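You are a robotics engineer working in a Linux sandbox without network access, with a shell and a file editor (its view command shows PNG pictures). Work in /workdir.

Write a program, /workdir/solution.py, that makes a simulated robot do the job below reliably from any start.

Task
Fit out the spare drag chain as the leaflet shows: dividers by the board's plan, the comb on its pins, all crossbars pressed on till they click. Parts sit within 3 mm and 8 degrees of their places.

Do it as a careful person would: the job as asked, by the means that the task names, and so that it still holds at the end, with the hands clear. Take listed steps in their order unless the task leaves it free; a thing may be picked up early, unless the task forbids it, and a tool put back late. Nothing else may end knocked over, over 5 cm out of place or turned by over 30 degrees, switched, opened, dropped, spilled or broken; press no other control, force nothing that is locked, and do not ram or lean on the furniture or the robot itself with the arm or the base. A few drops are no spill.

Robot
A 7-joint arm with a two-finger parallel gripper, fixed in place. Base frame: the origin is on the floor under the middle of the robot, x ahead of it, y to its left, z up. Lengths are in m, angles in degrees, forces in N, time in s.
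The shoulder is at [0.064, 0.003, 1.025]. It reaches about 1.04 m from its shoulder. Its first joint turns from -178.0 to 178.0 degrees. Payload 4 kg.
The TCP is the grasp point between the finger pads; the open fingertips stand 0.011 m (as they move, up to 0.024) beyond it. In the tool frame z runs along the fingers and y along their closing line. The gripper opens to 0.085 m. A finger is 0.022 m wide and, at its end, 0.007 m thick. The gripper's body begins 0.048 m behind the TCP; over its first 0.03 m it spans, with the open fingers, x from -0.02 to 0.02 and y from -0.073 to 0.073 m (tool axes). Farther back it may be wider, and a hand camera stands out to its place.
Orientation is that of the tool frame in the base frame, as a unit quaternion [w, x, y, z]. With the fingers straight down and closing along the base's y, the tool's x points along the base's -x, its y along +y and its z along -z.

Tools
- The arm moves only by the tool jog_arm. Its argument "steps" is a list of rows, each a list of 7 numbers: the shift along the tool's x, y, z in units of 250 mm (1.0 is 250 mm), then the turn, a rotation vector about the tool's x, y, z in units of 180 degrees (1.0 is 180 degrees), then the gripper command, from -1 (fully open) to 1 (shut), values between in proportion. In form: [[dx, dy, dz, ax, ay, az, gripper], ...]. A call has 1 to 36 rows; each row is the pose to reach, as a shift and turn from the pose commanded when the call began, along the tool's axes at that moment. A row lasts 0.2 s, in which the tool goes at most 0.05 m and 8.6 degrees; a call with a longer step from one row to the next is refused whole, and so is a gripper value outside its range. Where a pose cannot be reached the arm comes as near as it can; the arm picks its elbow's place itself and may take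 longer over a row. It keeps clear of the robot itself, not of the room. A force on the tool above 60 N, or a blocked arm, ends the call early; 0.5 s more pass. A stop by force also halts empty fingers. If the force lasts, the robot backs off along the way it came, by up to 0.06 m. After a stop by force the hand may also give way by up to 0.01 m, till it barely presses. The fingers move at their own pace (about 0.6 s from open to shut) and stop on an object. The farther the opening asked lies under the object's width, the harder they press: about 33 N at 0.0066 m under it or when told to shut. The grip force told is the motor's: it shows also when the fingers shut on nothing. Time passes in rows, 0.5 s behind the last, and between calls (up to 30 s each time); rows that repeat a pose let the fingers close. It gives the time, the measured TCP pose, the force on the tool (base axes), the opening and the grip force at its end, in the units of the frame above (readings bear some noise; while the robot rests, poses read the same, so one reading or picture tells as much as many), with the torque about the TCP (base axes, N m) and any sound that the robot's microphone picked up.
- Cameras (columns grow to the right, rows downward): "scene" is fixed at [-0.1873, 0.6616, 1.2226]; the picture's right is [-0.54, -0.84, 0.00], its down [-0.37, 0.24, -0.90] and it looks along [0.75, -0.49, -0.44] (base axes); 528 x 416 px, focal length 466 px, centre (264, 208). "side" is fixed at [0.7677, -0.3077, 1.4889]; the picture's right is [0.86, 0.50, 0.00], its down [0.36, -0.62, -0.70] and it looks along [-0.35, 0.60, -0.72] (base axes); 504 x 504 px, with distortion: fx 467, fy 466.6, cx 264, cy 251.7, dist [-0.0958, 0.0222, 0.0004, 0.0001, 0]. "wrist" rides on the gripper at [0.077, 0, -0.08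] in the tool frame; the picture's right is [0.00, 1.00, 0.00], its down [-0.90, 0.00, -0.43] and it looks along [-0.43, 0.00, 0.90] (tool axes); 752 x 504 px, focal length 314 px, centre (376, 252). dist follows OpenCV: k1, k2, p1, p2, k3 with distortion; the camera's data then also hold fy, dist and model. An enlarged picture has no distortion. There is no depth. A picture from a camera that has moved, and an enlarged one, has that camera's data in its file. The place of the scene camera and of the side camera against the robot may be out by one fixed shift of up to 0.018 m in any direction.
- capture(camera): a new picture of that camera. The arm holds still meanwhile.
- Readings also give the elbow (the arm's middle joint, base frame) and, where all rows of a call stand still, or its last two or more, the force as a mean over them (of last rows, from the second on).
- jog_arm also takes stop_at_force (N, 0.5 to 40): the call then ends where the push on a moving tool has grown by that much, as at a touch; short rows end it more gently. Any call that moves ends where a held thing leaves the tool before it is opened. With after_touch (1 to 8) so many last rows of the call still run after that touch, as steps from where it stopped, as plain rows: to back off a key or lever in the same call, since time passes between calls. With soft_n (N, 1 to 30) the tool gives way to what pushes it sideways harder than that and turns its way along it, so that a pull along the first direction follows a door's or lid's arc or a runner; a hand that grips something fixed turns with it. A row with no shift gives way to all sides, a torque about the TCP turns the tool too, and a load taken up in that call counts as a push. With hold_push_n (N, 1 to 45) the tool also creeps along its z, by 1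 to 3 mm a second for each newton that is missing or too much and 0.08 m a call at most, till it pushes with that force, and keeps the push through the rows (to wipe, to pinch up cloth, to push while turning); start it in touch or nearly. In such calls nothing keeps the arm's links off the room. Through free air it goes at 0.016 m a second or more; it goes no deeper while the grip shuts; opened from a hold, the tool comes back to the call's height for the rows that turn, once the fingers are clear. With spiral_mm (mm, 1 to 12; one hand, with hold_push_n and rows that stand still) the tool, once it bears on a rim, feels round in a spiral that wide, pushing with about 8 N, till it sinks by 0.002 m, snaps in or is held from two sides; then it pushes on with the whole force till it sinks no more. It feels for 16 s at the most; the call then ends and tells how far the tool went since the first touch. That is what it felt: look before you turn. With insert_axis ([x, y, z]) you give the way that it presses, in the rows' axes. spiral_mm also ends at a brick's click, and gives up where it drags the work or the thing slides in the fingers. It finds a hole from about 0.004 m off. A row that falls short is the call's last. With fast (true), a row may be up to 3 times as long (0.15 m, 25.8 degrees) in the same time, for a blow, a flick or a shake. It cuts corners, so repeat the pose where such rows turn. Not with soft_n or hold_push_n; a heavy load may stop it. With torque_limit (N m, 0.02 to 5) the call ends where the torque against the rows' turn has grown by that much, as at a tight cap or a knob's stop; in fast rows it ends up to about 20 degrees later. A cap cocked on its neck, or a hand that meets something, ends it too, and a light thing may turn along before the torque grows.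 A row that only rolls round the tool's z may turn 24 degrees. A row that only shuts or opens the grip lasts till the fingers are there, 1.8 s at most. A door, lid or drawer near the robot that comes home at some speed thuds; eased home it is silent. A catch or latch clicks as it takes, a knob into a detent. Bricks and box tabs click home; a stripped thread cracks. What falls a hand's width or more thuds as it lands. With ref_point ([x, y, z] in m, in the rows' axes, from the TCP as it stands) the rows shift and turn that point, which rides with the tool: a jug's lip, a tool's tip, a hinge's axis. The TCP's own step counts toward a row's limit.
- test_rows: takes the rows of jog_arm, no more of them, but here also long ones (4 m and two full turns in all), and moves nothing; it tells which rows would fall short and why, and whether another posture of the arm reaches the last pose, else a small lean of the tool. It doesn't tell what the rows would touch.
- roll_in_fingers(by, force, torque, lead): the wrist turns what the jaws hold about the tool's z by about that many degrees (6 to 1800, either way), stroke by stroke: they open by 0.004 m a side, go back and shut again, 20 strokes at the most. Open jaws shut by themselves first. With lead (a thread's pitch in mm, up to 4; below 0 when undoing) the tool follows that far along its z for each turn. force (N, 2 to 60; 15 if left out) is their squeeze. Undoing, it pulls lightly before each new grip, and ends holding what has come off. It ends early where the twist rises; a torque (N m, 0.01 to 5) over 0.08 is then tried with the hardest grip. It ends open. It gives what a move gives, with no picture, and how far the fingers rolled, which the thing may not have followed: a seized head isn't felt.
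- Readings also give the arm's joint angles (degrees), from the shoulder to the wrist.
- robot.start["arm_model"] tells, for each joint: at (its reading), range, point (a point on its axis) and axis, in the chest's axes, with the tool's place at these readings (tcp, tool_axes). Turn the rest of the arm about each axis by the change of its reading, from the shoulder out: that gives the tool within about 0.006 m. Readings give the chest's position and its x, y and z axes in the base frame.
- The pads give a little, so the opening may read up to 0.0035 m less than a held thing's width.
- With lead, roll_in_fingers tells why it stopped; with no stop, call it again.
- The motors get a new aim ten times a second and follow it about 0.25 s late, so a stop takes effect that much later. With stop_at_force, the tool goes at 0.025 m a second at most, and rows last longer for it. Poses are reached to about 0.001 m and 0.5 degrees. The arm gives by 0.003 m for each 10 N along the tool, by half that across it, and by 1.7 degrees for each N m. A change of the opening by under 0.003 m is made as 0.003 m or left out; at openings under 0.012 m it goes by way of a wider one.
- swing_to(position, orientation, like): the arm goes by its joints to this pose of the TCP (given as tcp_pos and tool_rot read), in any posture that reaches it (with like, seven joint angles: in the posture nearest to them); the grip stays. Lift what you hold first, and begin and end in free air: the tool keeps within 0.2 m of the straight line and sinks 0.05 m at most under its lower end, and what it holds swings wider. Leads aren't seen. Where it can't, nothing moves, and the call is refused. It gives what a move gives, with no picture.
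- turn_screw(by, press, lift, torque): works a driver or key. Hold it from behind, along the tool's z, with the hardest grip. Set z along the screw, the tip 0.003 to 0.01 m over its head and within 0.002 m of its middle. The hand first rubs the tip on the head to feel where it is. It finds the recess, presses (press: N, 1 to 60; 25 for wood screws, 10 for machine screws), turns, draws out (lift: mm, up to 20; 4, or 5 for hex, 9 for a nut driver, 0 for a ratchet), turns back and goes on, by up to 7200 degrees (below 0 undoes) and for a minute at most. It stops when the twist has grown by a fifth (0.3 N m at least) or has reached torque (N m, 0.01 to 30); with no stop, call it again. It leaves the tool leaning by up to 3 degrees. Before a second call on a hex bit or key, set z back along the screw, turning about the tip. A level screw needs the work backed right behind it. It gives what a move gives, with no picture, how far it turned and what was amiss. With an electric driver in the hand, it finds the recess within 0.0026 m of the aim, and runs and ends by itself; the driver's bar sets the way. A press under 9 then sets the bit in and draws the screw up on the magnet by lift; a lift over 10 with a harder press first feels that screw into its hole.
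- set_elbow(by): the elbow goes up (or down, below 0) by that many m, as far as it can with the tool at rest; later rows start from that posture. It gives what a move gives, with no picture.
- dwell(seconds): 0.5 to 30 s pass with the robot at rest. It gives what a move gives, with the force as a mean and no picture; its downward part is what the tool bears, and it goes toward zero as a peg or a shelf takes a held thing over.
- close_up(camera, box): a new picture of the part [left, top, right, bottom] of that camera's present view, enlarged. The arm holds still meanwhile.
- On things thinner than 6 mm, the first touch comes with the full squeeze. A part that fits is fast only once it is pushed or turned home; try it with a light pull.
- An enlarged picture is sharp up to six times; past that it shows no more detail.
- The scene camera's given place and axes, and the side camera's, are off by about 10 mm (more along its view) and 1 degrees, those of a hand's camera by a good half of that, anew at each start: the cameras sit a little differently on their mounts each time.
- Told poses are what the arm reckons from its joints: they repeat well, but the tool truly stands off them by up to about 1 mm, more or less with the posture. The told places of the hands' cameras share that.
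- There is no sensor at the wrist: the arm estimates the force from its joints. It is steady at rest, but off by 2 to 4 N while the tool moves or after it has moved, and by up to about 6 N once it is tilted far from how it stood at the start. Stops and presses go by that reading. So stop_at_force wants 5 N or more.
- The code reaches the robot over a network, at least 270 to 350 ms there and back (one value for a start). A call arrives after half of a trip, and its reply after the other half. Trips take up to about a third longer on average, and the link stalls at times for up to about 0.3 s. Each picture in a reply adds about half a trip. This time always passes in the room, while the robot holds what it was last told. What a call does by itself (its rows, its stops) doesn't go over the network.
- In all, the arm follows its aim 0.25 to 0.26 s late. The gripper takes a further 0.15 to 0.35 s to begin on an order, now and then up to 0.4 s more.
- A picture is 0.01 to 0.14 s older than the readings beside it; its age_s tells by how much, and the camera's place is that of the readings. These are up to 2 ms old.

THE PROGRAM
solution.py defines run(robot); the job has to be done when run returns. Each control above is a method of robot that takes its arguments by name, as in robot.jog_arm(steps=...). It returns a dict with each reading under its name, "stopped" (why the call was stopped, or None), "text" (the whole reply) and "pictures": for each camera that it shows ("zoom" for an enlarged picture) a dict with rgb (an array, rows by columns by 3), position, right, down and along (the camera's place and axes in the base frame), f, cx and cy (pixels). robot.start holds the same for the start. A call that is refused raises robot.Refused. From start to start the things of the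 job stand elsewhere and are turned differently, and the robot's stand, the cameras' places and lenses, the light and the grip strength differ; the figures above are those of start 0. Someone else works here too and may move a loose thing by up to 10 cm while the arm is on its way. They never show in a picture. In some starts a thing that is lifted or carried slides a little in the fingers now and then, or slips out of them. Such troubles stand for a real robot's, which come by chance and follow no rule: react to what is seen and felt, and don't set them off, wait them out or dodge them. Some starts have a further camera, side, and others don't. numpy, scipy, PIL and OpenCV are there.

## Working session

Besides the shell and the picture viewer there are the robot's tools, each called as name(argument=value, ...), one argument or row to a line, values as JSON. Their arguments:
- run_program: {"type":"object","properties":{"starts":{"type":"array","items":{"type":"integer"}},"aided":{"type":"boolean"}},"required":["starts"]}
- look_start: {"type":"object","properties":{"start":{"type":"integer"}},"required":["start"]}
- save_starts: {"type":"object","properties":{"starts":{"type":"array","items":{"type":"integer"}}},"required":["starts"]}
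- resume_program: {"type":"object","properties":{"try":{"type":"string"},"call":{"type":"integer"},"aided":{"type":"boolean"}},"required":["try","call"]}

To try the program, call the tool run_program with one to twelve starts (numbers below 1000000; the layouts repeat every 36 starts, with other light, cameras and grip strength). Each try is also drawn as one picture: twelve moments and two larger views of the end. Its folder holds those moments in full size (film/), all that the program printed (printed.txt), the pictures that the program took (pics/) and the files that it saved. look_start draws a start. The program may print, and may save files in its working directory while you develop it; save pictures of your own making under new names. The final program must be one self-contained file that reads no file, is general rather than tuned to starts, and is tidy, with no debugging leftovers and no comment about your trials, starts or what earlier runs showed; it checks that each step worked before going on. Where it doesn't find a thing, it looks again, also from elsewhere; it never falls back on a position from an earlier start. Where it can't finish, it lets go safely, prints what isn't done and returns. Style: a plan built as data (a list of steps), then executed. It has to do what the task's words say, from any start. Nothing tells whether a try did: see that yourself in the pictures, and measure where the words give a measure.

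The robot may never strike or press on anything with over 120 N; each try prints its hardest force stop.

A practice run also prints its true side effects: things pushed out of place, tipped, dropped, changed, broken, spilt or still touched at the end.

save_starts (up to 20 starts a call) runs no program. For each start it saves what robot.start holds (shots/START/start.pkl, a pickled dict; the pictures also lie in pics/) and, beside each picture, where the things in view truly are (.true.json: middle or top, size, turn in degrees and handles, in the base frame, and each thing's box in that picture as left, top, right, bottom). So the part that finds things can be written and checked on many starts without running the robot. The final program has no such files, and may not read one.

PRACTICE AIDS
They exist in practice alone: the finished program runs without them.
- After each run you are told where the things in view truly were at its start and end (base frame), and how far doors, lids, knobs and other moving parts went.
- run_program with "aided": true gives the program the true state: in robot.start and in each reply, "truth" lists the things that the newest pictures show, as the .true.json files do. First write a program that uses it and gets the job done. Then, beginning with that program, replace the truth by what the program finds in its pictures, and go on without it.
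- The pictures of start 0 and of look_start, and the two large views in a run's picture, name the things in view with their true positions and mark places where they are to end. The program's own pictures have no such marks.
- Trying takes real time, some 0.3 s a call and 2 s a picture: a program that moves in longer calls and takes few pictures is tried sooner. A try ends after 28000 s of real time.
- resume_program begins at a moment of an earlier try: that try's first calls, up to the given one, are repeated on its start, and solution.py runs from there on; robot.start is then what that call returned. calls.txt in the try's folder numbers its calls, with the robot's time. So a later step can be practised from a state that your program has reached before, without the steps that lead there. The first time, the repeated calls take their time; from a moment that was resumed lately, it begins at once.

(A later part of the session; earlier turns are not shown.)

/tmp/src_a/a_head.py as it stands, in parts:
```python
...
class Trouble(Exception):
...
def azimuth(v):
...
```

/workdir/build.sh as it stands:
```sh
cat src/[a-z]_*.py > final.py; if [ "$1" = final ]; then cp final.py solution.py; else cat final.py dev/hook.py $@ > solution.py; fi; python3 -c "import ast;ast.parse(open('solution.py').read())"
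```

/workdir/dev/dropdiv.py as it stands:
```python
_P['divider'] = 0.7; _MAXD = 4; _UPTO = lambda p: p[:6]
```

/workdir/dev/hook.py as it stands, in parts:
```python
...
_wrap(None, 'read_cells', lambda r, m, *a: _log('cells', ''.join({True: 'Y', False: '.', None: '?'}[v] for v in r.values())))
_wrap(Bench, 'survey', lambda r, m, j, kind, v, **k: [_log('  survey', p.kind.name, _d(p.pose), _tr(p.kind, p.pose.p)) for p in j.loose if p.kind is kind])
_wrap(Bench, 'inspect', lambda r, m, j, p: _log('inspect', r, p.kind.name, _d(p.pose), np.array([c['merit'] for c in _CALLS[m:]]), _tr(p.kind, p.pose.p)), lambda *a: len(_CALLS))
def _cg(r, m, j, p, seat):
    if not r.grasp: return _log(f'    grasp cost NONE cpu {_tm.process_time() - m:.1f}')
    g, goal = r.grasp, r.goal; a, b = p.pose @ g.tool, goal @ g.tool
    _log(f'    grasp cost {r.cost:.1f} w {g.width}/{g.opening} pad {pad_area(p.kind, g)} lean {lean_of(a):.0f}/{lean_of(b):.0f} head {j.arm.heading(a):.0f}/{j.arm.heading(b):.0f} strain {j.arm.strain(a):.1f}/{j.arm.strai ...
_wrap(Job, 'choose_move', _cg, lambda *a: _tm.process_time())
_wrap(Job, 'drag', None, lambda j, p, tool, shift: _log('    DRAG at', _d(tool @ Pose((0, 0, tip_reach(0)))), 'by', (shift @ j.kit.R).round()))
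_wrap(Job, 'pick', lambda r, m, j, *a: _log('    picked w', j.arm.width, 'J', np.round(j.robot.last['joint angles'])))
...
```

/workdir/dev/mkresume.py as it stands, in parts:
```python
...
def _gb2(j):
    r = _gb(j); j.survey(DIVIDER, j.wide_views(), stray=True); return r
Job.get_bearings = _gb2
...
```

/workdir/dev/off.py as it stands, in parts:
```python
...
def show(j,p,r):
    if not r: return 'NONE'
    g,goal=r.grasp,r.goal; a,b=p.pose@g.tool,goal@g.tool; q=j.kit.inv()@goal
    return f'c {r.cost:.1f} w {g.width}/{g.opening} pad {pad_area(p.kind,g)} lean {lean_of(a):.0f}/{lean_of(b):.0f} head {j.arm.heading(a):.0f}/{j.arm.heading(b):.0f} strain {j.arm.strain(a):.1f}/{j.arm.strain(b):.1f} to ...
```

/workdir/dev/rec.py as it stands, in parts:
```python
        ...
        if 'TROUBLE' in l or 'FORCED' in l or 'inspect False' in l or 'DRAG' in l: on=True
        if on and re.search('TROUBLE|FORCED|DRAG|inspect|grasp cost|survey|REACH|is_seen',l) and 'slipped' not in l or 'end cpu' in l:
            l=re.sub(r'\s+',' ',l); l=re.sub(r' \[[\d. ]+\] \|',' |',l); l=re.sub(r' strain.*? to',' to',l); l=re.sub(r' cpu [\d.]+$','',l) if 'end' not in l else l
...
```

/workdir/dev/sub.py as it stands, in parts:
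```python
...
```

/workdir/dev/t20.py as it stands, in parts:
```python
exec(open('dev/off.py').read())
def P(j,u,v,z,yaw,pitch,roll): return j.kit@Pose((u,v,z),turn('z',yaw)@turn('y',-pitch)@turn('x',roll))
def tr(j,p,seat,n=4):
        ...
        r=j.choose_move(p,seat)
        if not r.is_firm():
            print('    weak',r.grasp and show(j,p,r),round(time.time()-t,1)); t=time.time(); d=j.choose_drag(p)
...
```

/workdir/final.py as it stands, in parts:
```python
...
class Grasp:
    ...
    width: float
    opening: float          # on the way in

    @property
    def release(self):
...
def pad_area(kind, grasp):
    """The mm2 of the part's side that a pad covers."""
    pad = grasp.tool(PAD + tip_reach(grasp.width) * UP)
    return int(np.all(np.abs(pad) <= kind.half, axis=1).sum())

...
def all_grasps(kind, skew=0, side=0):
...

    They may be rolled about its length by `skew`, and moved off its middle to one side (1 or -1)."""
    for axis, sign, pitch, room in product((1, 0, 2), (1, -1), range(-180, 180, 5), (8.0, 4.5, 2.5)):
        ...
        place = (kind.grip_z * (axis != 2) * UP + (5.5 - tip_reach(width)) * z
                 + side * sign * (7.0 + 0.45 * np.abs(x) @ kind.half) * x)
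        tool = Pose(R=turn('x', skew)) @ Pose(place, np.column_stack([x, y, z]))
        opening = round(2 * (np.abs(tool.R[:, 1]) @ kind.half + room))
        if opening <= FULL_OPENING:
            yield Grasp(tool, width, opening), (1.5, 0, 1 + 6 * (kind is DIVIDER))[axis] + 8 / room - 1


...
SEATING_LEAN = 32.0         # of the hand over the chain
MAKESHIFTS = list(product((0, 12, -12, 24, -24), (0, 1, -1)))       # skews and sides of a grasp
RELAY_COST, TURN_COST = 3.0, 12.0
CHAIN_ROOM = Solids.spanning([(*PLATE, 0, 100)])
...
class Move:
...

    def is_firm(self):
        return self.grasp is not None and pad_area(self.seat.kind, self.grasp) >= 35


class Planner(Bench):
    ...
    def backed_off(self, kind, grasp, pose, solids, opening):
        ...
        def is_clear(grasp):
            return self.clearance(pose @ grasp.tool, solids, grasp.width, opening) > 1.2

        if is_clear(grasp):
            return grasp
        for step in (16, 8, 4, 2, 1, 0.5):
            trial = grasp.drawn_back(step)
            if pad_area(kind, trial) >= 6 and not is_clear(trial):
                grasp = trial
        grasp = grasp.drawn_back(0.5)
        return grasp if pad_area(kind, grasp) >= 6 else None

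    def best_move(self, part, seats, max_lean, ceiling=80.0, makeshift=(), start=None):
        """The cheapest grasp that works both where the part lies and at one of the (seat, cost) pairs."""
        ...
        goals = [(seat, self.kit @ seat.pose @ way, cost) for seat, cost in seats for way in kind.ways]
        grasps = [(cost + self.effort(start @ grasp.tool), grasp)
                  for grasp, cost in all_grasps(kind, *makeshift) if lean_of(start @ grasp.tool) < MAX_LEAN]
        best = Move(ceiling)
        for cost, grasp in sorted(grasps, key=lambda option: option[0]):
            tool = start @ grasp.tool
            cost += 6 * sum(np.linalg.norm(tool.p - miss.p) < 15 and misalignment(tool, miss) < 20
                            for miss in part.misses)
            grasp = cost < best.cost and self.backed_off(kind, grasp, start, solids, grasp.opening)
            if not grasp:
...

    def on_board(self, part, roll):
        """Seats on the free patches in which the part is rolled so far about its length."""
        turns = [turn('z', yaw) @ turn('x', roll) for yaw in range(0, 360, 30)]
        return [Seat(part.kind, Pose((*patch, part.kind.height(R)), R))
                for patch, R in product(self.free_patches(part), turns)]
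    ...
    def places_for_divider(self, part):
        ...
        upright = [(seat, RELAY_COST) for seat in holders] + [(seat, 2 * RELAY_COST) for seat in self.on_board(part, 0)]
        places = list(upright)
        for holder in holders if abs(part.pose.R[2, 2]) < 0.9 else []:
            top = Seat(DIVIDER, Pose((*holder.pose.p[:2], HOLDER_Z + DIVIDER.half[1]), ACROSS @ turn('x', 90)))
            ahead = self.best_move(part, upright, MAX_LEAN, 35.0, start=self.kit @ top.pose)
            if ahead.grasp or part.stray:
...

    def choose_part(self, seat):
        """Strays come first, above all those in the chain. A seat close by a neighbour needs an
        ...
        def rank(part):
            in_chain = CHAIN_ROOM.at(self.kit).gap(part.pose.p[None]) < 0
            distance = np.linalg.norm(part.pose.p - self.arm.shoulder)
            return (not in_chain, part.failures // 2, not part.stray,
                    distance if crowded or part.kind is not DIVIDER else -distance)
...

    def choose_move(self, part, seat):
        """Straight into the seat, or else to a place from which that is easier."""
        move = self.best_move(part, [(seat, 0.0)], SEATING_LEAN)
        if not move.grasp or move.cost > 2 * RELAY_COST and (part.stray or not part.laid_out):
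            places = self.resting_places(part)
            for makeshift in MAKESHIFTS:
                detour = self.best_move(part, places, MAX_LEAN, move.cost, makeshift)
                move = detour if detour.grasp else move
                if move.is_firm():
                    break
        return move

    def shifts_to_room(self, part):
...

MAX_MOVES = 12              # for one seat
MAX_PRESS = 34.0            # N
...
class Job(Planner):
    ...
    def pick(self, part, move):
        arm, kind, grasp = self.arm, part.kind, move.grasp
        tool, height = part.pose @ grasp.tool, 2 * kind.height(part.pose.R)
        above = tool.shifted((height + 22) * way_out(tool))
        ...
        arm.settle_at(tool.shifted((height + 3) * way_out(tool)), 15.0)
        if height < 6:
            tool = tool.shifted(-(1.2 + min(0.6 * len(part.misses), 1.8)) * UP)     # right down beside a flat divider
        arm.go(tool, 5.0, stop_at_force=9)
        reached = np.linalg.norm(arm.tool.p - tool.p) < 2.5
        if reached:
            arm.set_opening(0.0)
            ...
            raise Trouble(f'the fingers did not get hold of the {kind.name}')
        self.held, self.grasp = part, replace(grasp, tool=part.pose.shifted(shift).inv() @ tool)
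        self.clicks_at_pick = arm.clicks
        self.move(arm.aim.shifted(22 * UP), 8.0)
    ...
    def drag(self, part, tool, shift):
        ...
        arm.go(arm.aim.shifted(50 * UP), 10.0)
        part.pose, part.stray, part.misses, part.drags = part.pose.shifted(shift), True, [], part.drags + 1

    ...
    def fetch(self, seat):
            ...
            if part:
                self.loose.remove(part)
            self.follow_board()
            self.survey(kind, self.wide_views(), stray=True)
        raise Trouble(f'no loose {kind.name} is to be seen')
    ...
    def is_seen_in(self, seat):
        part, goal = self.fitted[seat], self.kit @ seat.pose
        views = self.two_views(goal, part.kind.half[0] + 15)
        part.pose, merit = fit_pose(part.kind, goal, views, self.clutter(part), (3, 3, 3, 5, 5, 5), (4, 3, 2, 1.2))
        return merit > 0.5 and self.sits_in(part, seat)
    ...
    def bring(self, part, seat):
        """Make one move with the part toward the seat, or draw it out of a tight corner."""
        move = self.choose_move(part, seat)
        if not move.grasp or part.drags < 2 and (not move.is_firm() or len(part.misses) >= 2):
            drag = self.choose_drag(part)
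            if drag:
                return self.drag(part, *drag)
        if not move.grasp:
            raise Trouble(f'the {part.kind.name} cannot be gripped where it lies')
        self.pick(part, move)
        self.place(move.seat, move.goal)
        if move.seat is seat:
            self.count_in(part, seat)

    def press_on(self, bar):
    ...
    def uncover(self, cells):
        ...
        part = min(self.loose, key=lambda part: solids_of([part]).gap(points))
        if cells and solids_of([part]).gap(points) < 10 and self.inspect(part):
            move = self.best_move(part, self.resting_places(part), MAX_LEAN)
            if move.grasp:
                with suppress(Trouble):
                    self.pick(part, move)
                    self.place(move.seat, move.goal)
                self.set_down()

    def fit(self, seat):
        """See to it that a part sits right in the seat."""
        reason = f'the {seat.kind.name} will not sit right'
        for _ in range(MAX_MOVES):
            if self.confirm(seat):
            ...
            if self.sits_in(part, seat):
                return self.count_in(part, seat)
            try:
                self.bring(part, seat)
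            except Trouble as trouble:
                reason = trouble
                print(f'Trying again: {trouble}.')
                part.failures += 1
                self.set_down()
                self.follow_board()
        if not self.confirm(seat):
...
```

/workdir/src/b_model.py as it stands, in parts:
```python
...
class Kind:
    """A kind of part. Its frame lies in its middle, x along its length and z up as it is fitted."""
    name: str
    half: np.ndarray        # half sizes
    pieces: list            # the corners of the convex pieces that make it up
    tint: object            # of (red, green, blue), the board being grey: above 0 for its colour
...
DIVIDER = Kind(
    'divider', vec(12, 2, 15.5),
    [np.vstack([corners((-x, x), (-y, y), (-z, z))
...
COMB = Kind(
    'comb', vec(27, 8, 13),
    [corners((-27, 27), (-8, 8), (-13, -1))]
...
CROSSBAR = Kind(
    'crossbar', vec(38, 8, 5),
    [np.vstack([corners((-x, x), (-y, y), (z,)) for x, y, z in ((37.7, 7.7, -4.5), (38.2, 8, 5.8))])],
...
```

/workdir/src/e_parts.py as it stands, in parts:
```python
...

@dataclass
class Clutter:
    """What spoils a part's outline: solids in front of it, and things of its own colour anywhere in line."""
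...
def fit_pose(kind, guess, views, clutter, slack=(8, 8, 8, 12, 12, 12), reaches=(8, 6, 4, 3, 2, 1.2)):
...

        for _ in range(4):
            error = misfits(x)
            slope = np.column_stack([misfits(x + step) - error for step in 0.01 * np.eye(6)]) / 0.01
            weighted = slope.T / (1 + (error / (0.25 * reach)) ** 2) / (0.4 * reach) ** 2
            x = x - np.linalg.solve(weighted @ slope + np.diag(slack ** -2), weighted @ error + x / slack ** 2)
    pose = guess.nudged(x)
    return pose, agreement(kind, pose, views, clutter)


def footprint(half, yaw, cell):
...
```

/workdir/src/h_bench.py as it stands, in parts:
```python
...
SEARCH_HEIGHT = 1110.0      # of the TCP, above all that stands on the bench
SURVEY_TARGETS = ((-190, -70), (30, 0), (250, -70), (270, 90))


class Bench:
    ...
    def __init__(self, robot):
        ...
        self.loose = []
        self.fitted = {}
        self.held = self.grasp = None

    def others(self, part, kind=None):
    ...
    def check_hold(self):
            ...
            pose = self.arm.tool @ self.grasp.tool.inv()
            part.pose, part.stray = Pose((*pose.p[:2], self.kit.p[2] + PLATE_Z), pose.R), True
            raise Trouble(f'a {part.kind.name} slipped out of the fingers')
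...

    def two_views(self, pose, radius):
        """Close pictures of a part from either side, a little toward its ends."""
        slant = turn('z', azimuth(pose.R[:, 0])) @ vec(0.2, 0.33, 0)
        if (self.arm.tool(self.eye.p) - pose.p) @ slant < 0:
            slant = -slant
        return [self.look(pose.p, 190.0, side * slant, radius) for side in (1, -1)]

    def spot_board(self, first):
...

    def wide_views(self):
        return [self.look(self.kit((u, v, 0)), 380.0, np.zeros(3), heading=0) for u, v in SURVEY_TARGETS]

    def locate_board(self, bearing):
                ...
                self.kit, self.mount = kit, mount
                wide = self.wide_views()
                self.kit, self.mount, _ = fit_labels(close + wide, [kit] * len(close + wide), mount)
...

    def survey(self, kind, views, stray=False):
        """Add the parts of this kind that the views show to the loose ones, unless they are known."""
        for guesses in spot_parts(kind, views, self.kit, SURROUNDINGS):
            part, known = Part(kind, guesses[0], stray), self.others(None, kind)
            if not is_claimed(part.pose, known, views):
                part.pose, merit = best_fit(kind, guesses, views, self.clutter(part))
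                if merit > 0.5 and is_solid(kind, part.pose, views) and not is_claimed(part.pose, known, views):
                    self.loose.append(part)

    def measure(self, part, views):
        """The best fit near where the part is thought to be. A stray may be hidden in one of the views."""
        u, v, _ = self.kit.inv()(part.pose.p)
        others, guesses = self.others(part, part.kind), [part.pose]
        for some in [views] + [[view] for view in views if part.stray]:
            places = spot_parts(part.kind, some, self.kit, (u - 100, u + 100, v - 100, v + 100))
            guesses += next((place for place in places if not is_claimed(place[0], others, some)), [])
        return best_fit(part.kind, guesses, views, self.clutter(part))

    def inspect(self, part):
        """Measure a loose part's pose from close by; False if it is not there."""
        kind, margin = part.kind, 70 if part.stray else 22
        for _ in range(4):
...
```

```bash
cd /workdir; python3 - <<'E'
exec(open('dev/sub.py').read())
# --- model
sub('b','''    name: str
    half''','''    name: str
    count: int              # in the kit
    half''')
sub('b',"'divider', vec(12","'divider', len(HOLDERS), vec(12")
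sub('b',"'comb', vec(27","'comb', 1, vec(27")
sub('b',"'crossbar', vec(38","'crossbar', len(LINK_U), vec(38")
# --- hand
sub('f','''They may be rolled about its length by `skew`, and moved off its middle to one side (1 or -1)."""''',
'''They may be rolled about its length by `skew`, and moved off its middle: by a `side` of 1 or -1
    till the pads cover about a quarter of the part, by more till they cover a mere strip."""''')
sub('f','''side * sign * (7.0 + 0.45 * np.abs(x) @ kind.half) * x)''','''side * sign * (7.0 + 0.45 * np.abs(x) @ kind.half) * x)''')
# --- bench
sub('h','''SURVEY_TARGETS = ((-190, -70), (30, 0), (250, -70), (270, 90))
''','''# Sets of views over the bench: their distance, their slant along v and their targets.
WIDE = (380.0, 0.0, ((-190, -70), (30, 0), (250, -70), (270, 90)))
FROM_NEAR_SIDE = (260.0, -0.45, ((-230, 0), (-70, 0), (90, 0), (250, 0)))
FROM_FAR_SIDE = (260.0, 0.3, ((230, 70), (80, 70), (-70, 70), (-230, 70)))
''')
sub('h','''    def two_views(self, pose, radius):
        """Close pictures of a part from either side, a little toward its ends."""
        slant = turn('z', azimuth(pose.R[:, 0])) @ vec(0.2, 0.33, 0)
        if (self.arm.tool(self.eye.p) - pose.p) @ slant < 0:
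            slant = -slant
        return [self.look(pose.p, 190.0, side * slant, radius) for side in (1, -1)]
''','''    def two_views(self, part, radius):
        """Close pictures of a part from either side, a little toward its ends; of a stray, from where least hides it."""
        pose, solids = part.pose, self.obstacles(part)
        skin, aside = part.kind.solid(pose).surface(5.0), self.kit.R[:, 1]
        slants = [turn('z', azimuth(pose.R[:, 0]) + yaw) @ vec(0.2, 0.33, 0) for yaw in (0, 60, 120)]
        pairs = [(bias * aside + slant, bias * aside - slant) for bias, slant in product((0, 0.2, -0.2), slants)]

        def hidden(pair):
            return round(max(solids.hide(skin, pose.p + 190 * unit(UP + slant)).mean() for slant in pair) / 0.15)

        pair = min(pairs, key=hidden) if part.stray else pairs[0]
        eye = self.arm.tool(self.eye.p) - pose.p
        return [self.look(pose.p, 190.0, slant, radius) for slant in sorted(pair, key=lambda slant: -eye @ slant)]
''')
sub('h','''    def wide_views(self):
        return [self.look(self.kit((u, v, 0)), 380.0, np.zeros(3), heading=0) for u, v in SURVEY_TARGETS]
''','''    def overviews(self, distance, slant, targets):
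        return [self.look(self.kit((u, v, 0)), distance, slant * self.kit.R[:, 1], heading=0) for u, v in targets]
''')
sub('h','wide = self.wide_views()','wide = self.overviews(*WIDE)')
sub('h','''    def survey(self, kind, views, stray=False):
        """Add the parts of this kind that the views show to the loose ones, unless they are known."""
        for guesses in spot_parts(kind, views, self.kit, SURROUNDINGS):
            part, known = Part(kind, guesses[0], stray), self.others(None, kind)
            if not is_claimed(part.pose, known, views):
                part.pose, merit = best_fit(kind, guesses, views, self.clutter(part))
                if merit > 0.5 and is_solid(kind, part.pose, views) and not is_claimed(part.pose, known, views):
                    self.loose.append(part)
''','''    def survey(self, kind, views, stray=False):
        """Add the parts of this kind that the views show to the loose ones, unless they are known.

        A stray may be half hidden: it need not fit as well, but has to be borne out from close by."""
        for guesses in spot_parts(kind, views, self.kit, SURROUNDINGS):
            part, known = Part(kind, guesses[0], stray), self.others(None, kind)
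            if not is_claimed(part.pose, known, views):
                part.pose, merit = best_fit(kind, guesses, views, self.clutter(part))
                if (merit > (0.4 if stray else 0.5) and is_solid(kind, part.pose, views)
                        and not is_claimed(part.pose, known, views) and (not stray or self.inspect(part))):
                    self.loose.append(part)

    def search(self, kind):
        """Look over the bench from above, then from either side, till all parts of this kind are known."""
        for sweep in (WIDE, FROM_NEAR_SIDE, FROM_FAR_SIDE):
            views = self.overviews(*sweep)
            for some in [views] + [[view] for view in views]:
                self.survey(kind, some, stray=True)
                if len(self.others(None, kind)) >= kind.count:
                    return
''')
sub('h','views = self.two_views(part.pose, kind.half[0] + margin)','views = self.two_views(part, kind.half[0] + margin)')
sub('h',"self.kit.p[2] + PLATE_Z), pose.R), True","self.kit.p[2] + FLOOR_Z), pose.R), True")
sub('h','''        self.fitted = {}
''','''        self.fitted = {}
        self.suspects = []      # seats to be seen to again before the work goes on
''')
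# --- planner
sub('i','''MAKESHIFTS = list(product((0, 12, -12, 24, -24), (0, 1, -1)))       # skews and sides of a grasp''',
'''MAKESHIFTS = list(product((0, 12, -12, 24, -24), (0, 1, -1, 1.3, -1.3)))      # skews and sides of a grasp''')
sub('i','''            return self.clearance(pose @ grasp.tool, solids, grasp.width, opening) > 1.2

        if is_clear(grasp):
            return grasp
        for step in (16, 8, 4, 2, 1, 0.5):
            trial = grasp.drawn_back(step)
            if pad_area(kind, trial) >= 6 and not is_clear(trial):
                grasp = trial
        grasp = grasp.drawn_back(0.5)
        return grasp if pad_area(kind, grasp) >= 6 else None
''','''            spare = 1.3 if pad_area(kind, grasp) > 200 else 0.0       # height that a broad hold can do without
            return self.clearance((pose @ grasp.tool).shifted(-spare * UP), solids, grasp.width, opening) > 1.2

        if is_clear(grasp):
            return grasp
        for step in (16, 8, 4, 2, 1, 0.5):
            trial = grasp.drawn_back(step)
            if pad_area(kind, trial) >= 6 and not is_clear(trial):
                grasp = trial
        grasp = grasp.drawn_back(0.5)
        return grasp if pad_area(kind, grasp) >= 6 else None
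''')
sub('i','''            in_chain = CHAIN_ROOM.at(self.kit).gap(part.pose.p[None]) < 0
            distance = np.linalg.norm(part.pose.p - self.arm.shoulder)
            return (not in_chain, part.failures''','''            distance = np.linalg.norm(part.pose.p - self.arm.shoulder)
            return (not self.is_in_chain(part), part.failures''')
sub('i','''    def choose_part(self, seat):''','''    def is_in_chain(self, part):
        return CHAIN_ROOM.at(self.kit).gap(part.pose.p[None]) < 0

    def choose_part(self, seat):''')
sub('i','''    def choose_move(self, part, seat):
        """Straight into the seat, or else to a place from which that is easier."""
        move = self.best_move(part, [(seat, 0.0)], SEATING_LEAN)
        if not move.grasp or move.cost > 2 * RELAY_COST and (part.stray or not part.laid_out):
            places = self.resting_places(part)
            for makeshift in MAKESHIFTS:
                detour = self.best_move(part, places, MAX_LEAN, move.cost, makeshift)
                move = detour if detour.grasp else move
                if move.is_firm():
                    break
        return move
''','''    def choose_detour(self, part, places, move=Move(DEAREST)):
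        """The best move to one of these places, unless the given one is better."""
        for makeshift in MAKESHIFTS:
            detour = self.best_move(part, places, MAX_LEAN, move.cost, makeshift)
            move = detour if detour.grasp else move
            if move.grasp and pad_area(part.kind, move.grasp) >= 35:
                break
        return move

    def choose_move(self, part, seat):
        """Straight into the seat, or else to a place from which that is easier."""
        move = Move(DEAREST) if self.suspects else self.best_move(part, [(seat, 0.0)], SEATING_LEAN)
        if not move.grasp or move.cost > 2 * RELAY_COST and (part.stray or not part.laid_out):
            return self.choose_detour(part, self.resting_places(part), move)
        return move

    def choose_neighbour(self, part):
        """The closest part that may be taken out of the way, if one is close enough to hinder the fingers."""
        covered = [seat.pose.p[0] for seat in self.fitted if seat.kind is CROSSBAR]
        movable = [other for other in self.loose if other is not part]
        movable += [other for seat, other in self.fitted.items() if seat.kind is DIVIDER and seat.pose.p[0] not in covered]
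        skin = part.kind.solid(part.pose).surface(3.0)
        gaps = {other: solids_of([other]).gap(skin) for other in movable}
        return min((other for other in movable if gaps[other] < 25), key=gaps.get, default=None)
''')
sub('i','''
    def is_firm(self):
        return self.grasp is not None and pad_area(self.seat.kind, self.grasp) >= 35
''','')
sub('i','RELAY_COST, TURN_COST = 3.0, 12.0','RELAY_COST, TURN_COST, DEAREST = 3.0, 12.0, 90.0')
sub('i','ceiling=80.0','ceiling=DEAREST')
sub('i','@dataclass\nclass Move','@dataclass(frozen=True)\nclass Move')
# --- job
sub('j','MAX_MOVES = 12 ','MAX_MOVES = 16 ')
sub('j','''        if height < 6:
            tool = tool.shifted(-(1.2 + min(0.6 * len(part.misses), 1.8)) * UP)     # right down beside a flat divider
        arm.go(tool, 5.0, stop_at_force=9)
        reached = np.linalg.norm(arm.tool.p - tool.p) < 2.5
''','''        deeper = 0.0 if height > 6 else 3.0 if lean_of(tool) < 12 else 1.2    # right down beside a flat divider
        arm.go(tool.shifted(-deeper * UP), 5.0, stop_at_force=9)
        reached = np.linalg.norm(arm.tool.p - tool.p) < 2.5 + deeper and arm.tool.p[2] < tool.p[2] + 2.5 - deeper / 2
''')
sub('j','''        self.held, self.grasp = part, replace(grasp, tool=part.pose.shifted(shift).inv() @ tool)
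''','''        if deeper:
            tool = tool.shifted((arm.tool.p[2] - tool.p[2]) * UP)
        self.held, self.grasp = part, replace(grasp, tool=part.pose.shifted(shift).inv() @ tool)
''')
sub('j','''        for _ in range(4):
            part = self.choose_part(seat)
            if part and self.inspect(part):
                return part
            if part:
                self.loose.remove(part)
            self.follow_board()
            self.survey(kind, self.wide_views(), stray=True)
''','''        for attempt in range(4):
            if attempt:
                self.follow_board()
                self.search(kind)
            part = self.choose_part(seat)
            if part and self.inspect(part):
                return part
            if part:
                self.loose.remove(part)
''')
sub('j','''        views = self.two_views(goal, part.kind.half[0] + 15)
''','''        part.pose = goal
        views = self.two_views(part, part.kind.half[0] + 15)
''')
sub('j','''        self.loose.remove(part)
        self.fitted[seat] = part
''','''        self.loose.remove(part)
        self.fitted[seat], part.stray = part, False
''')
sub('j','''        """Make one move with the part toward the seat, or draw it out of a tight corner."""
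        move = self.choose_move(part, seat)
        if not move.grasp or part.drags < 2 and (not move.is_firm() or len(part.misses) >= 2):
            drag = self.choose_drag(part)
            if drag:
                return self.drag(part, *drag)
        if not move.grasp:
            raise Trouble(f'the {part.kind.name} cannot be gripped where it lies')
        self.pick(part, move)
        self.place(move.seat, move.goal)
        if move.seat is seat:
            self.count_in(part, seat)
''','''        """Make one move with the part toward the seat, or make room for that."""
        move = self.choose_move(part, seat)
        if not move.grasp or len(part.misses) >= 3:
            return self.make_room(part)
        self.pick(part, move)
        self.place(move.seat, move.goal)
        if move.seat is seat:
            self.count_in(part, seat)

    def lay_aside(self, part):
        """Move a part that is in the way; if it was fitted, its seat is filled again afterwards."""
        if not self.inspect(part):
            raise Trouble(f'the {part.kind.name} is no longer where it was')
        here = self.kit.inv()(part.pose.p)
        move = self.choose_detour(part, [(seat, cost) for seat, cost in self.resting_places(part)
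                                         if np.linalg.norm(seat.pose.p - here) > 45])
        if not move.grasp:
            raise Trouble(f'the {part.kind.name} that is in the way cannot be gripped')
        for seat in [seat for seat in self.fitted if self.fitted[seat] is part]:
            self.loose.append(self.fitted.pop(seat))
            self.suspects.append(seat)
        self.pick(part, move)
        self.place(move.seat, move.goal)

    def make_room(self, part):
        """Draw a part out of a tight corner, or else lay its neighbour aside."""
        part.misses = []
        drag = part.drags < 2 and self.choose_drag(part)
        if drag:
            return self.drag(part, *drag)
        part.drags, neighbour = 0, self.choose_neighbour(part)
        if not neighbour:
            raise Trouble(f'the {part.kind.name} cannot be gripped where it lies')
        self.lay_aside(neighbour)
''')
sub('j','''part.pose, part.stray, part.misses, part.drags = part.pose.shifted(shift), True, [], part.drags + 1''','''part.pose, part.stray, part.drags = part.pose.shifted(shift), True, part.drags + 1''')
sub('j','''        if cells and solids_of([part]).gap(points) < 10 and self.inspect(part):
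            move = self.best_move(part, self.resting_places(part), MAX_LEAN)
            if move.grasp:
                with suppress(Trouble):
                    self.pick(part, move)
                    self.place(move.seat, move.goal)
                self.set_down()
''','''        if cells and solids_of([part]).gap(points) < 10:
            with suppress(Trouble):
                self.lay_aside(part)
            self.set_down()
''')
sub('j','''        """See to it that a part sits right in the seat."""
        reason = f'the {seat.kind.name} will not sit right'
''','''        """See to it that a part sits right in the seat. After a mishap, what it covers is looked at again."""
        reason = f'the {seat.kind.name} will not sit right'
        covered = [other for other in self.fitted if seat.kind is CROSSBAR and other.kind is DIVIDER
                   and other.pose.p[0] == seat.pose.p[0]]
''')
sub('j','''                return self.count_in(part, seat)
            try:''','''                return self.count_in(part, seat)
            if self.suspects and not self.is_in_chain(part):
                suspects, self.suspects = self.suspects, []
                for suspect in dict.fromkeys(suspects):
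                    self.fit(suspect)
                continue
            try:''')
sub('j','''                part.failures += 1
''','''                part.failures += 1
                self.suspects += covered if part.stray else []
''')
sub('dev/hook.py',"_wrap(Job, 'drag',","_wrap(Job, 'lay_aside', None, lambda j, p: _log('    ASIDE', p.kind.name, _d(p.pose)))\n_wrap(Job, 'drag',")
sub('dev/hook.py',"_wrap(Bench, 'survey', lambda r, m, j, kind, v, **k: [_log('  survey', p.kind.name, _d(p.pose), _tr(p.kind, p.pose.p)) for p in j.loose if p.kind is kind])",
"_wrap(Bench, 'survey', lambda r, m, j, kind, v, **k: [_log('  survey', len(v), p.kind.name, _d(p.pose), _tr(p.kind, p.pose.p)) for p in j.loose if p not in m], lambda j, *a, **k: list(j.loose))")
sub('dev/rec.py',"TROUBLE|FORCED|DRAG|","TROUBLE|FORCED|DRAG|ASIDE|")
sub('dev/mkresume.py',"j.wide_views()","j.overviews(*WIDE)")
sub('dev/t20.py',"if not r.is_firm():","if not r.grasp:")
open('dev/t20.py','a').write('''j=offline(1); divs(j,[]); p=Part(DIVIDER,P(j,-38,-0.7,27.5,0,0,0),stray=True); j.loose.append(p); print('1c'); tr(j,p,SLOT_SEATS[5,1])
j=offline(2); divs(j,[2,5]); p=Part(DIVIDER,P(j,-109,17,35,0,0,0),stray=True); j.loose.append(p)
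for c in ((0,0),(0,1),(2,1)): j.fitted[SLOT_SEATS[c]]=Part(DIVIDER,j.kit@SLOT_SEATS[c].pose)
print('2c'); tr(j,p,SLOT_SEATS[3,0]); p.pose=P(j,-90.5,24,24,-2,-62,-92); p.stray=True; print('2d'); tr(j,p,SLOT_SEATS[3,0]); n=j.choose_neighbour(p); print(desc(j.kit,n.pose))
here=j.kit.inv()(n.pose.p); print(show(j,n,j.choose_detour(n,[(s,c) for s,c in j.resting_places(n) if np.linalg.norm(s.pose.p-here)>45])))
del j.fitted[SLOT_SEATS[0,0]]; tr(j,p,SLOT_SEATS[3,0])
''')
E
OMP_NUM_THREADS=1 python3 dev/t20.py
```

```text
17Traceback (most recent call last):
  File "/workdir/dev/t20.py", line 19, in <module>
    p=Part(CROSSBAR,P(j,224.4,167.7,0.7,152,-5.9,12.8),stray=True); j.loose=[p]; print('17'); tr(j,p,NOTCH_SEATS[5])
                                                                                              ~~^^^^^^^^^^^^^^^^^^^^
  File "/workdir/dev/t20.py", line 6, in tr
    r=j.choose_move(p,seat)
  File "<string>", line 1302, in choose_move
  File "<string>", line 1292, in choose_detour
  File "<string>", line 1212, in best_move
  File "<string>", line 754, in frailty
ZeroDivisionError: division by zero
```

```bash
cd /workdir; python3 - <<'E'
exec(open('dev/sub.py').read())
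sub('i','''        if is_clear(grasp):
            return grasp
        for step in (16, 8, 4, 2, 1, 0.5):
            trial = grasp.drawn_back(step)
            if pad_area(kind, trial) >= 6 and not is_clear(trial):
                grasp = trial
        grasp = grasp.drawn_back(0.5)
        return grasp if pad_area(kind, grasp) >= 6 else None
''','''        if not is_clear(grasp):
            for step in (16, 8, 4, 2, 1, 0.5):
                trial = grasp.drawn_back(step)
                if pad_area(kind, trial) >= 6 and not is_clear(trial):
                    grasp = trial
            grasp = grasp.drawn_back(0.5)
        return grasp if pad_area(kind, grasp) >= 6 else None
''')
E
OMP_NUM_THREADS=1 python3 dev/t20.py
```

```text
17
    c 23.6 w 16.0/35 pad 22 lean 13/24 head -97/114 strain 0.3/0.0 to [215. -80.   5.] yaw 0 roll 0 17.8
    c 0.3 w 16.0/32 pad 198 lean 0/0 head 116/12 strain 0.0/0.0 to [109.  40.  53.] yaw -90 roll 0 0.2
7
    c 27.6 w 24.0/40 pad 18 lean 25/25 head -3/-22 strain 0.0/0.0 to [-215.  -80.   16.] yaw 0 roll 0 24.5
    c 0.1 w 4.0/20 pad 462 lean 0/0 head 68/95 strain 0.1/0.0 to [-22.  51.  30.] yaw 0 roll 0 0.2
9
    c 64.3 w 31.0/47 pad 9 lean 7/25 head 141/146 strain 0.9/0.7 to [-265.   90.    9.] yaw 90 roll 90 23.0
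    c 16.8 w 24.0/40 pad 60 lean 40/50 head 57/116 strain 0.0/0.0 to [-125.  -85.   16.] yaw 150 roll 0 4.0
    c 0.0 w 4.0/20 pad 462 lean 0/0 head 28/-115 strain 0.0/0.0 to [-109.   29.   30.] yaw 0 roll 0 0.2
3
    c 26.7 w 24.0/33 pad 65 lean 9/10 head -26/-111 strain 0.9/0.0 to [-215.  -80.    9.] yaw 90 roll 90 9.4
    c 16.7 w 24.0/40 pad 71 lean 30/60 head -110/-104 strain 0.0/0.0 to [-125.  -85.   16.] yaw 90 roll 0 11.1
    c 0.0 w 4.0/20 pad 462 lean 0/0 head -12/-90 strain 0.0/0.0 to [-22.  51.  30.] yaw 0 roll 0 0.2
3b
    c 36.7 w 31.0/47 pad 33 lean 0/0 head -7/-18 strain 0.0/0.0 to [-215.    5.    9.] yaw 90 roll 90 23.0
    c 17.5 w 24.0/40 pad 71 lean 30/60 head 71/80 strain 0.5/0.0 to [-125.  -85.   16.] yaw 90 roll 180 3.7
    c 0.0 w 4.0/20 pad 462 lean 0/0 head -12/-98 strain 0.0/0.0 to [-109.   29.   30.] yaw 0 roll 180 0.2
7b
    weak None 34.9
    drag ('[-124.    59.    27.2] yaw 90.0 tilt 180.0', array([-12., -21.,   0.])) 0.5
    weak None 33.0
    drag ('[-144.    38.2   24.8] yaw 90.0 tilt 180.0', array([-54.,  14.,   0.])) 0.4
    c 10.5 w 24.0/40 pad 80 lean 39/35 head 67/-18 strain 0.0/0.0 to [-215.    5.   16.] yaw 0 roll 0 6.3
    c 2.9 w 24.0/40 pad 84 lean 0/0 head -18/-5 strain 0.0/0.0 to [-109.   51.   30.] yaw 0 roll 0 1.4
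1c
    c 7.0 w 24.0/40 pad 63 lean 0/0 head 3/-14 strain 0.0/0.0 to [-215.   90.   16.] yaw 0 roll 0 4.8
    c 0.0 w 4.0/20 pad 462 lean 0/0 head 76/108 strain 0.0/0.0 to [109.  51.  30.] yaw 0 roll 0 0.2
2c
    c 31.0 w 24.0/40 pad 18 lean 30/30 head -19/-29 strain 0.9/0.0 to [-265.   90.   16.] yaw 0 roll 0 21.2
    c 0.9 w 4.0/20 pad 407 lean 15/15 head 62/85 strain 0.2/0.0 to [22. 29. 30.] yaw 0 roll 0 0.2
2d
    weak None 33.8
    drag None 1.8
[-109.1   29.    29.7] yaw 0.0 tilt 0.0
c 15.0 w 24.0/33 pad 32 lean 0/0 head -18/-28 strain 0.0/0.0 to [-215.    5.   16.] yaw 0 roll 0
    weak None 31.4
    drag None 1.7
```

```bash
cd /workdir; python3 - <<'E'
exec(open('dev/sub.py').read())
sub('f','''    opening: float          # on the way in
''','''    opening: float          # on the way in
    askew: Pose             # the turn that the closing fingers give the part
''')
sub('f','''    They may be rolled about its length by `skew`, and moved''','''    They may meet its faces at an angle `skew`, and be moved''')
sub('f','''        tool = Pose(R=turn('x', skew)) @ Pose(place, np.column_stack([x, y, z]))
        opening = round(2 * (np.abs(tool.R[:, 1]) @ kind.half + room))
        if opening <= FULL_OPENING:
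            yield Grasp(tool, width, opening), (1.5, 0, 1 + 6 * (kind is DIVIDER))[axis] + 8 / room - 1
''','''        askew = Pose(R=spin(skew * x))
        opening = round(2 * (np.abs(askew(y)) @ kind.half + room))
        if opening <= FULL_OPENING:
            yield (Grasp(Pose(place, np.column_stack([x, y, z])), width, opening, askew),
                   (1.5, 0, 1 + 6 * (kind is DIVIDER))[axis] + 8 / room - 1)
''')
sub('i','''        grasps = [(cost + self.effort(start @ grasp.tool), grasp)
                  for grasp, cost in all_grasps(kind, *makeshift) if lean_of(start @ grasp.tool) < MAX_LEAN]
        best = Move(ceiling)
        for cost, grasp in sorted(grasps, key=lambda option: option[0]):
            tool = start @ grasp.tool
''','''        grasps = [(cost, grasp, start @ grasp.askew @ grasp.tool) for grasp, cost in all_grasps(kind, *makeshift)]
        grasps = [(cost + self.effort(tool), grasp, tool) for cost, grasp, tool in grasps if lean_of(tool) < MAX_LEAN]
        best = Move(ceiling)
        for cost, grasp, tool in sorted(grasps, key=lambda option: option[0]):
''')
sub('i','self.backed_off(kind, grasp, start, solids, grasp.opening)','self.backed_off(kind, grasp, start @ grasp.askew, solids, grasp.opening)')
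sub('j','tool, height = part.pose @ grasp.tool,','tool, height = part.pose @ grasp.askew @ grasp.tool,')
sub('j','tool=part.pose.shifted(shift).inv() @ tool)','tool=(part.pose.shifted(shift) @ grasp.askew).inv() @ tool)')
sub('dev/hook.py','p.pose @ g.tool','p.pose @ g.askew @ g.tool')
sub('dev/hook.py',"pad {pad_area(p.kind, g)} lean","pad {pad_area(p.kind, g)} skew {misalignment(g.askew, Pose()):.0f} lean")
sub('dev/off.py','p.pose@g.tool','p.pose@g.askew@g.tool')
sub('dev/off.py',"pad {pad_area(p.kind,g)} lean","pad {pad_area(p.kind,g)} skew {misalignment(g.askew, Pose()):.0f} lean")
E
OMP_NUM_THREADS=1 python3 dev/t20.py
```

```text
17
    c 8.5 w 16.0/26 pad 58 skew 24 lean 11/5 head -99/74 strain 0.2/0.0 to [-125.  -85.    5.] yaw 0 roll 0 4.4
    c 0.3 w 16.0/32 pad 198 skew 0 lean 0/0 head 77/12 strain 0.0/0.0 to [109.  40.  53.] yaw -90 roll 0 0.2
7
    c 18.6 w 24.0/50 pad 29 skew 24 lean 31/20 head -6/-22 strain 0.0/0.0 to [-215.  -80.   16.] yaw 0 roll 0 24.4
    c 0.1 w 4.0/20 pad 462 skew 0 lean 0/0 head 68/95 strain 0.1/0.0 to [-22.  51.  30.] yaw 0 roll 0 0.2
9
    c 22.6 w 24.0/46 pad 36 skew 24 lean 28/55 head -143/60 strain 0.6/0.0 to [-125.  -85.   16.] yaw -90 roll 0 13.9
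    c 0.0 w 4.0/20 pad 462 skew 0 lean 0/0 head -32/65 strain 0.0/0.0 to [-109.   29.   30.] yaw 0 roll 0 0.1
3
    c 26.7 w 24.0/33 pad 65 skew 0 lean 9/10 head -26/-111 strain 0.9/0.0 to [-215.  -80.    9.] yaw 90 roll 90 8.4
    c 16.7 w 24.0/40 pad 71 skew 0 lean 30/60 head -110/-104 strain 0.0/0.0 to [-125.  -85.   16.] yaw 90 roll 0 10.2
    c 0.0 w 4.0/20 pad 462 skew 0 lean 0/0 head -12/-90 strain 0.0/0.0 to [-22.  51.  30.] yaw 0 roll 0 0.1
3b
    c 36.7 w 31.0/47 pad 33 skew 0 lean 0/0 head -7/-18 strain 0.0/0.0 to [-215.    5.    9.] yaw 90 roll 90 19.7
    c 17.5 w 24.0/40 pad 71 skew 0 lean 30/60 head 71/80 strain 0.5/0.0 to [-125.  -85.   16.] yaw 90 roll 180 3.7
    c 0.0 w 4.0/20 pad 462 skew 0 lean 0/0 head -12/-98 strain 0.0/0.0 to [-109.   29.   30.] yaw 0 roll 180 0.1
7b
    weak None 27.9
    drag ('[-124.    59.    27.2] yaw 90.0 tilt 180.0', array([-12., -21.,   0.])) 0.5
    weak None 31.2
    drag ('[-144.    38.2   24.8] yaw 90.0 tilt 180.0', array([-54.,  14.,   0.])) 0.5
    c 10.5 w 24.0/40 pad 80 skew 0 lean 39/35 head 67/-18 strain 0.0/0.0 to [-215.    5.   16.] yaw 0 roll 0 5.5
    c 2.9 w 24.0/40 pad 84 skew 0 lean 0/0 head -18/-5 strain 0.0/0.0 to [-109.   51.   30.] yaw 0 roll 0 1.3
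1c
    c 7.0 w 24.0/40 pad 63 skew 0 lean 0/0 head 3/-14 strain 0.0/0.0 to [-215.   90.   16.] yaw 0 roll 0 4.8
    c 0.0 w 4.0/20 pad 462 skew 0 lean 0/0 head 76/108 strain 0.0/0.0 to [109.  51.  30.] yaw 0 roll 0 0.2
2c
    c 20.1 w 24.0/50 pad 28 skew 24 lean 34/25 head -25/-25 strain 0.0/0.0 to [-215.   90.   16.] yaw 0 roll 0 21.3
    c 0.4 w 4.0/20 pad 424 skew 0 lean 10/10 head 65/84 strain 0.0/0.0 to [22. 29. 30.] yaw 0 roll 0 0.3
2d
    weak None 29.6
    drag None 1.8
[-109.1   29.    29.7] yaw 0.0 tilt 0.0
c 11.0 w 24.0/46 pad 40 skew 12 lean 12/0 head -19/-28 strain 0.0/0.0 to [-215.    5.   16.] yaw 0 roll 0
    weak None 32.6
    drag None 2.2
```

```bash
cd /workdir; python3 - <<'E'
exec(open('dev/sub.py').read())
sub('f','''    askew: Pose             # the turn that the closing fingers give the part
''','''    skew: float             # the angle at which the pads meet the part's faces

    @property
    def askew(self):
        """The turn that the closing fingers give the part."""
        return Pose(R=spin(self.skew * self.tool.R[:, 0]))
''')
sub('f','''    """The mm2 of the part's side that a pad covers."""
    pad = grasp.tool(PAD + tip_reach(grasp.width) * UP)
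''','''    """The mm2 of the part's side that either pad covers at least."""
    pad = grasp.tool(PAD + (tip_reach(grasp.width) - grasp.width / 2 * np.tan(np.radians(abs(grasp.skew)))) * UP)
''')
sub('f','''        askew = Pose(R=spin(skew * x))
        opening = round(2 * (np.abs(askew(y)) @ kind.half + room))
        if opening <= FULL_OPENING:
            yield (Grasp(Pose(place, np.column_stack([x, y, z])), width, opening, askew),
                   (1.5, 0, 1 + 6 * (kind is DIVIDER))[axis] + 8 / room - 1)
''','''        opening = round(2 * (np.abs(spin(skew * x) @ y) @ kind.half + room))
        if opening <= FULL_OPENING:
            yield (Grasp(Pose(place, np.column_stack([x, y, z])), width, opening, skew),
                   (1.5, 0, 1 + 6 * (kind is DIVIDER))[axis] + 8 / room - 1 + abs(skew) / 3)
''')
sub('i','''    def on_board(self, part, roll):
        """Seats on the free patches in which the part is rolled so far about its length."""
        turns = [turn('z', yaw) @ turn('x', roll) for yaw in range(0, 360, 30)]
''','''    def on_board(self, part, roll, axis='x'):
        """Seats on the free patches in which the part is rolled so far about that axis."""
        turns = [turn('z', yaw) @ turn(axis, roll) for yaw in range(0, 360, 30)]
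''')
sub('i','''        places = list(upright)
''','''        places = list(upright)
        if part.stray:
            places += [(seat, cost) for axis, cost in (('y', 25.0), ('x', 45.0)) for seat in self.on_board(part, 90, axis)]
''')
E
OMP_NUM_THREADS=1 python3 dev/t20.py
```

```text
17
    c 17.9 w 16.0/30 pad 44 skew 24 lean 11/5 head -103/80 strain 0.5/0.0 to [-125.  -85.    5.] yaw 0 roll 0 8.5
    c 0.3 w 16.0/32 pad 198 skew 0 lean 0/0 head 77/12 strain 0.0/0.0 to [109.  40.  53.] yaw -90 roll 0 0.2
7
    c 27.6 w 24.0/40 pad 18 skew 0 lean 25/25 head -3/-22 strain 0.0/0.0 to [-215.  -80.   16.] yaw 0 roll 0 28.4
    c 0.1 w 4.0/20 pad 462 skew 0 lean 0/0 head 68/95 strain 0.1/0.0 to [-22.  51.  30.] yaw 0 roll 0 0.2
9
    c 40.3 w 24.0/47 pad 22 skew 24 lean 32/50 head 35/116 strain 0.0/0.0 to [-125.  -85.   16.] yaw 150 roll 0 20.5
    c 0.0 w 4.0/20 pad 462 skew 0 lean 0/0 head 28/-115 strain 0.0/0.0 to [-109.   29.   30.] yaw 0 roll 0 0.1
3
    c 26.7 w 24.0/33 pad 65 skew 0 lean 9/10 head -26/-111 strain 0.9/0.0 to [-215.  -80.    9.] yaw 90 roll 90 7.6
    c 16.7 w 24.0/40 pad 71 skew 0 lean 30/60 head -110/-104 strain 0.0/0.0 to [-125.  -85.   16.] yaw 90 roll 0 9.0
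    c 0.0 w 4.0/20 pad 462 skew 0 lean 0/0 head -12/-90 strain 0.0/0.0 to [-22.  51.  30.] yaw 0 roll 0 0.2
3b
    c 36.7 w 31.0/47 pad 33 skew 0 lean 0/0 head -7/-18 strain 0.0/0.0 to [-215.    5.    9.] yaw 90 roll 90 17.3
    c 17.5 w 24.0/40 pad 71 skew 0 lean 30/60 head 71/80 strain 0.5/0.0 to [-125.  -85.   16.] yaw 90 roll 180 3.5
    c 0.0 w 4.0/20 pad 462 skew 0 lean 0/0 head -12/-98 strain 0.0/0.0 to [-109.   29.   30.] yaw 0 roll 180 0.2
7b
    weak None 27.4
    drag ('[-124.    59.    27.2] yaw 90.0 tilt 180.0', array([-12., -21.,   0.])) 0.5
    weak None 25.9
    drag ('[-144.    38.2   24.8] yaw 90.0 tilt 180.0', array([-54.,  14.,   0.])) 0.4
    c 10.5 w 24.0/40 pad 80 skew 0 lean 39/35 head 67/-18 strain 0.0/0.0 to [-215.    5.   16.] yaw 0 roll 0 5.3
    c 2.9 w 24.0/40 pad 84 skew 0 lean 0/0 head -18/-5 strain 0.0/0.0 to [-109.   51.   30.] yaw 0 roll 0 1.2
1c
    c 7.0 w 24.0/40 pad 63 skew 0 lean 0/0 head 3/-14 strain 0.0/0.0 to [-215.   90.   16.] yaw 0 roll 0 4.9
    c 0.0 w 4.0/20 pad 462 skew 0 lean 0/0 head 76/108 strain 0.0/0.0 to [109.  51.  30.] yaw 0 roll 0 0.2
2c
    c 31.0 w 24.0/40 pad 18 skew 0 lean 30/30 head -19/-29 strain 0.9/0.0 to [-265.   90.   16.] yaw 0 roll 0 20.6
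    c 0.9 w 4.0/20 pad 407 skew 0 lean 15/15 head 62/85 strain 0.2/0.0 to [22. 29. 30.] yaw 0 roll 0 0.2
2d
    weak None 26.3
    drag None 1.6
[-109.1   29.    29.7] yaw 0.0 tilt 0.0
c 15.0 w 24.0/33 pad 32 skew 0 lean 0/0 head -18/-28 strain 0.0/0.0 to [-215.    5.   16.] yaw 0 roll 0
    c 27.1 w 4.0/20 pad 110 skew 0 lean 28/0 head -18/-114 strain 0.0/0.0 to [-125.  -85.   12.] yaw 0 roll 0 9.9
    c 9.6 w 4.0/20 pad 247 skew 0 lean 45/45 head -112/63 strain 0.0/0.0 to [-265.   90.   16.] yaw 180 roll 0 12.1
    c 0.9 w 4.0/20 pad 407 skew 0 lean 15/15 head -118/83 strain 0.2/0.0 to [22. 29. 30.] yaw 0 roll 0 0.2
```

```bash
cd /workdir; sed -i "s/_MAXD = 4/_MAXD = 5/; s/= 0.7/= 0.8/" dev/dropdiv.py; sh build.sh dev/drop.py dev/dropdiv.py
```

```text
(no output)
```

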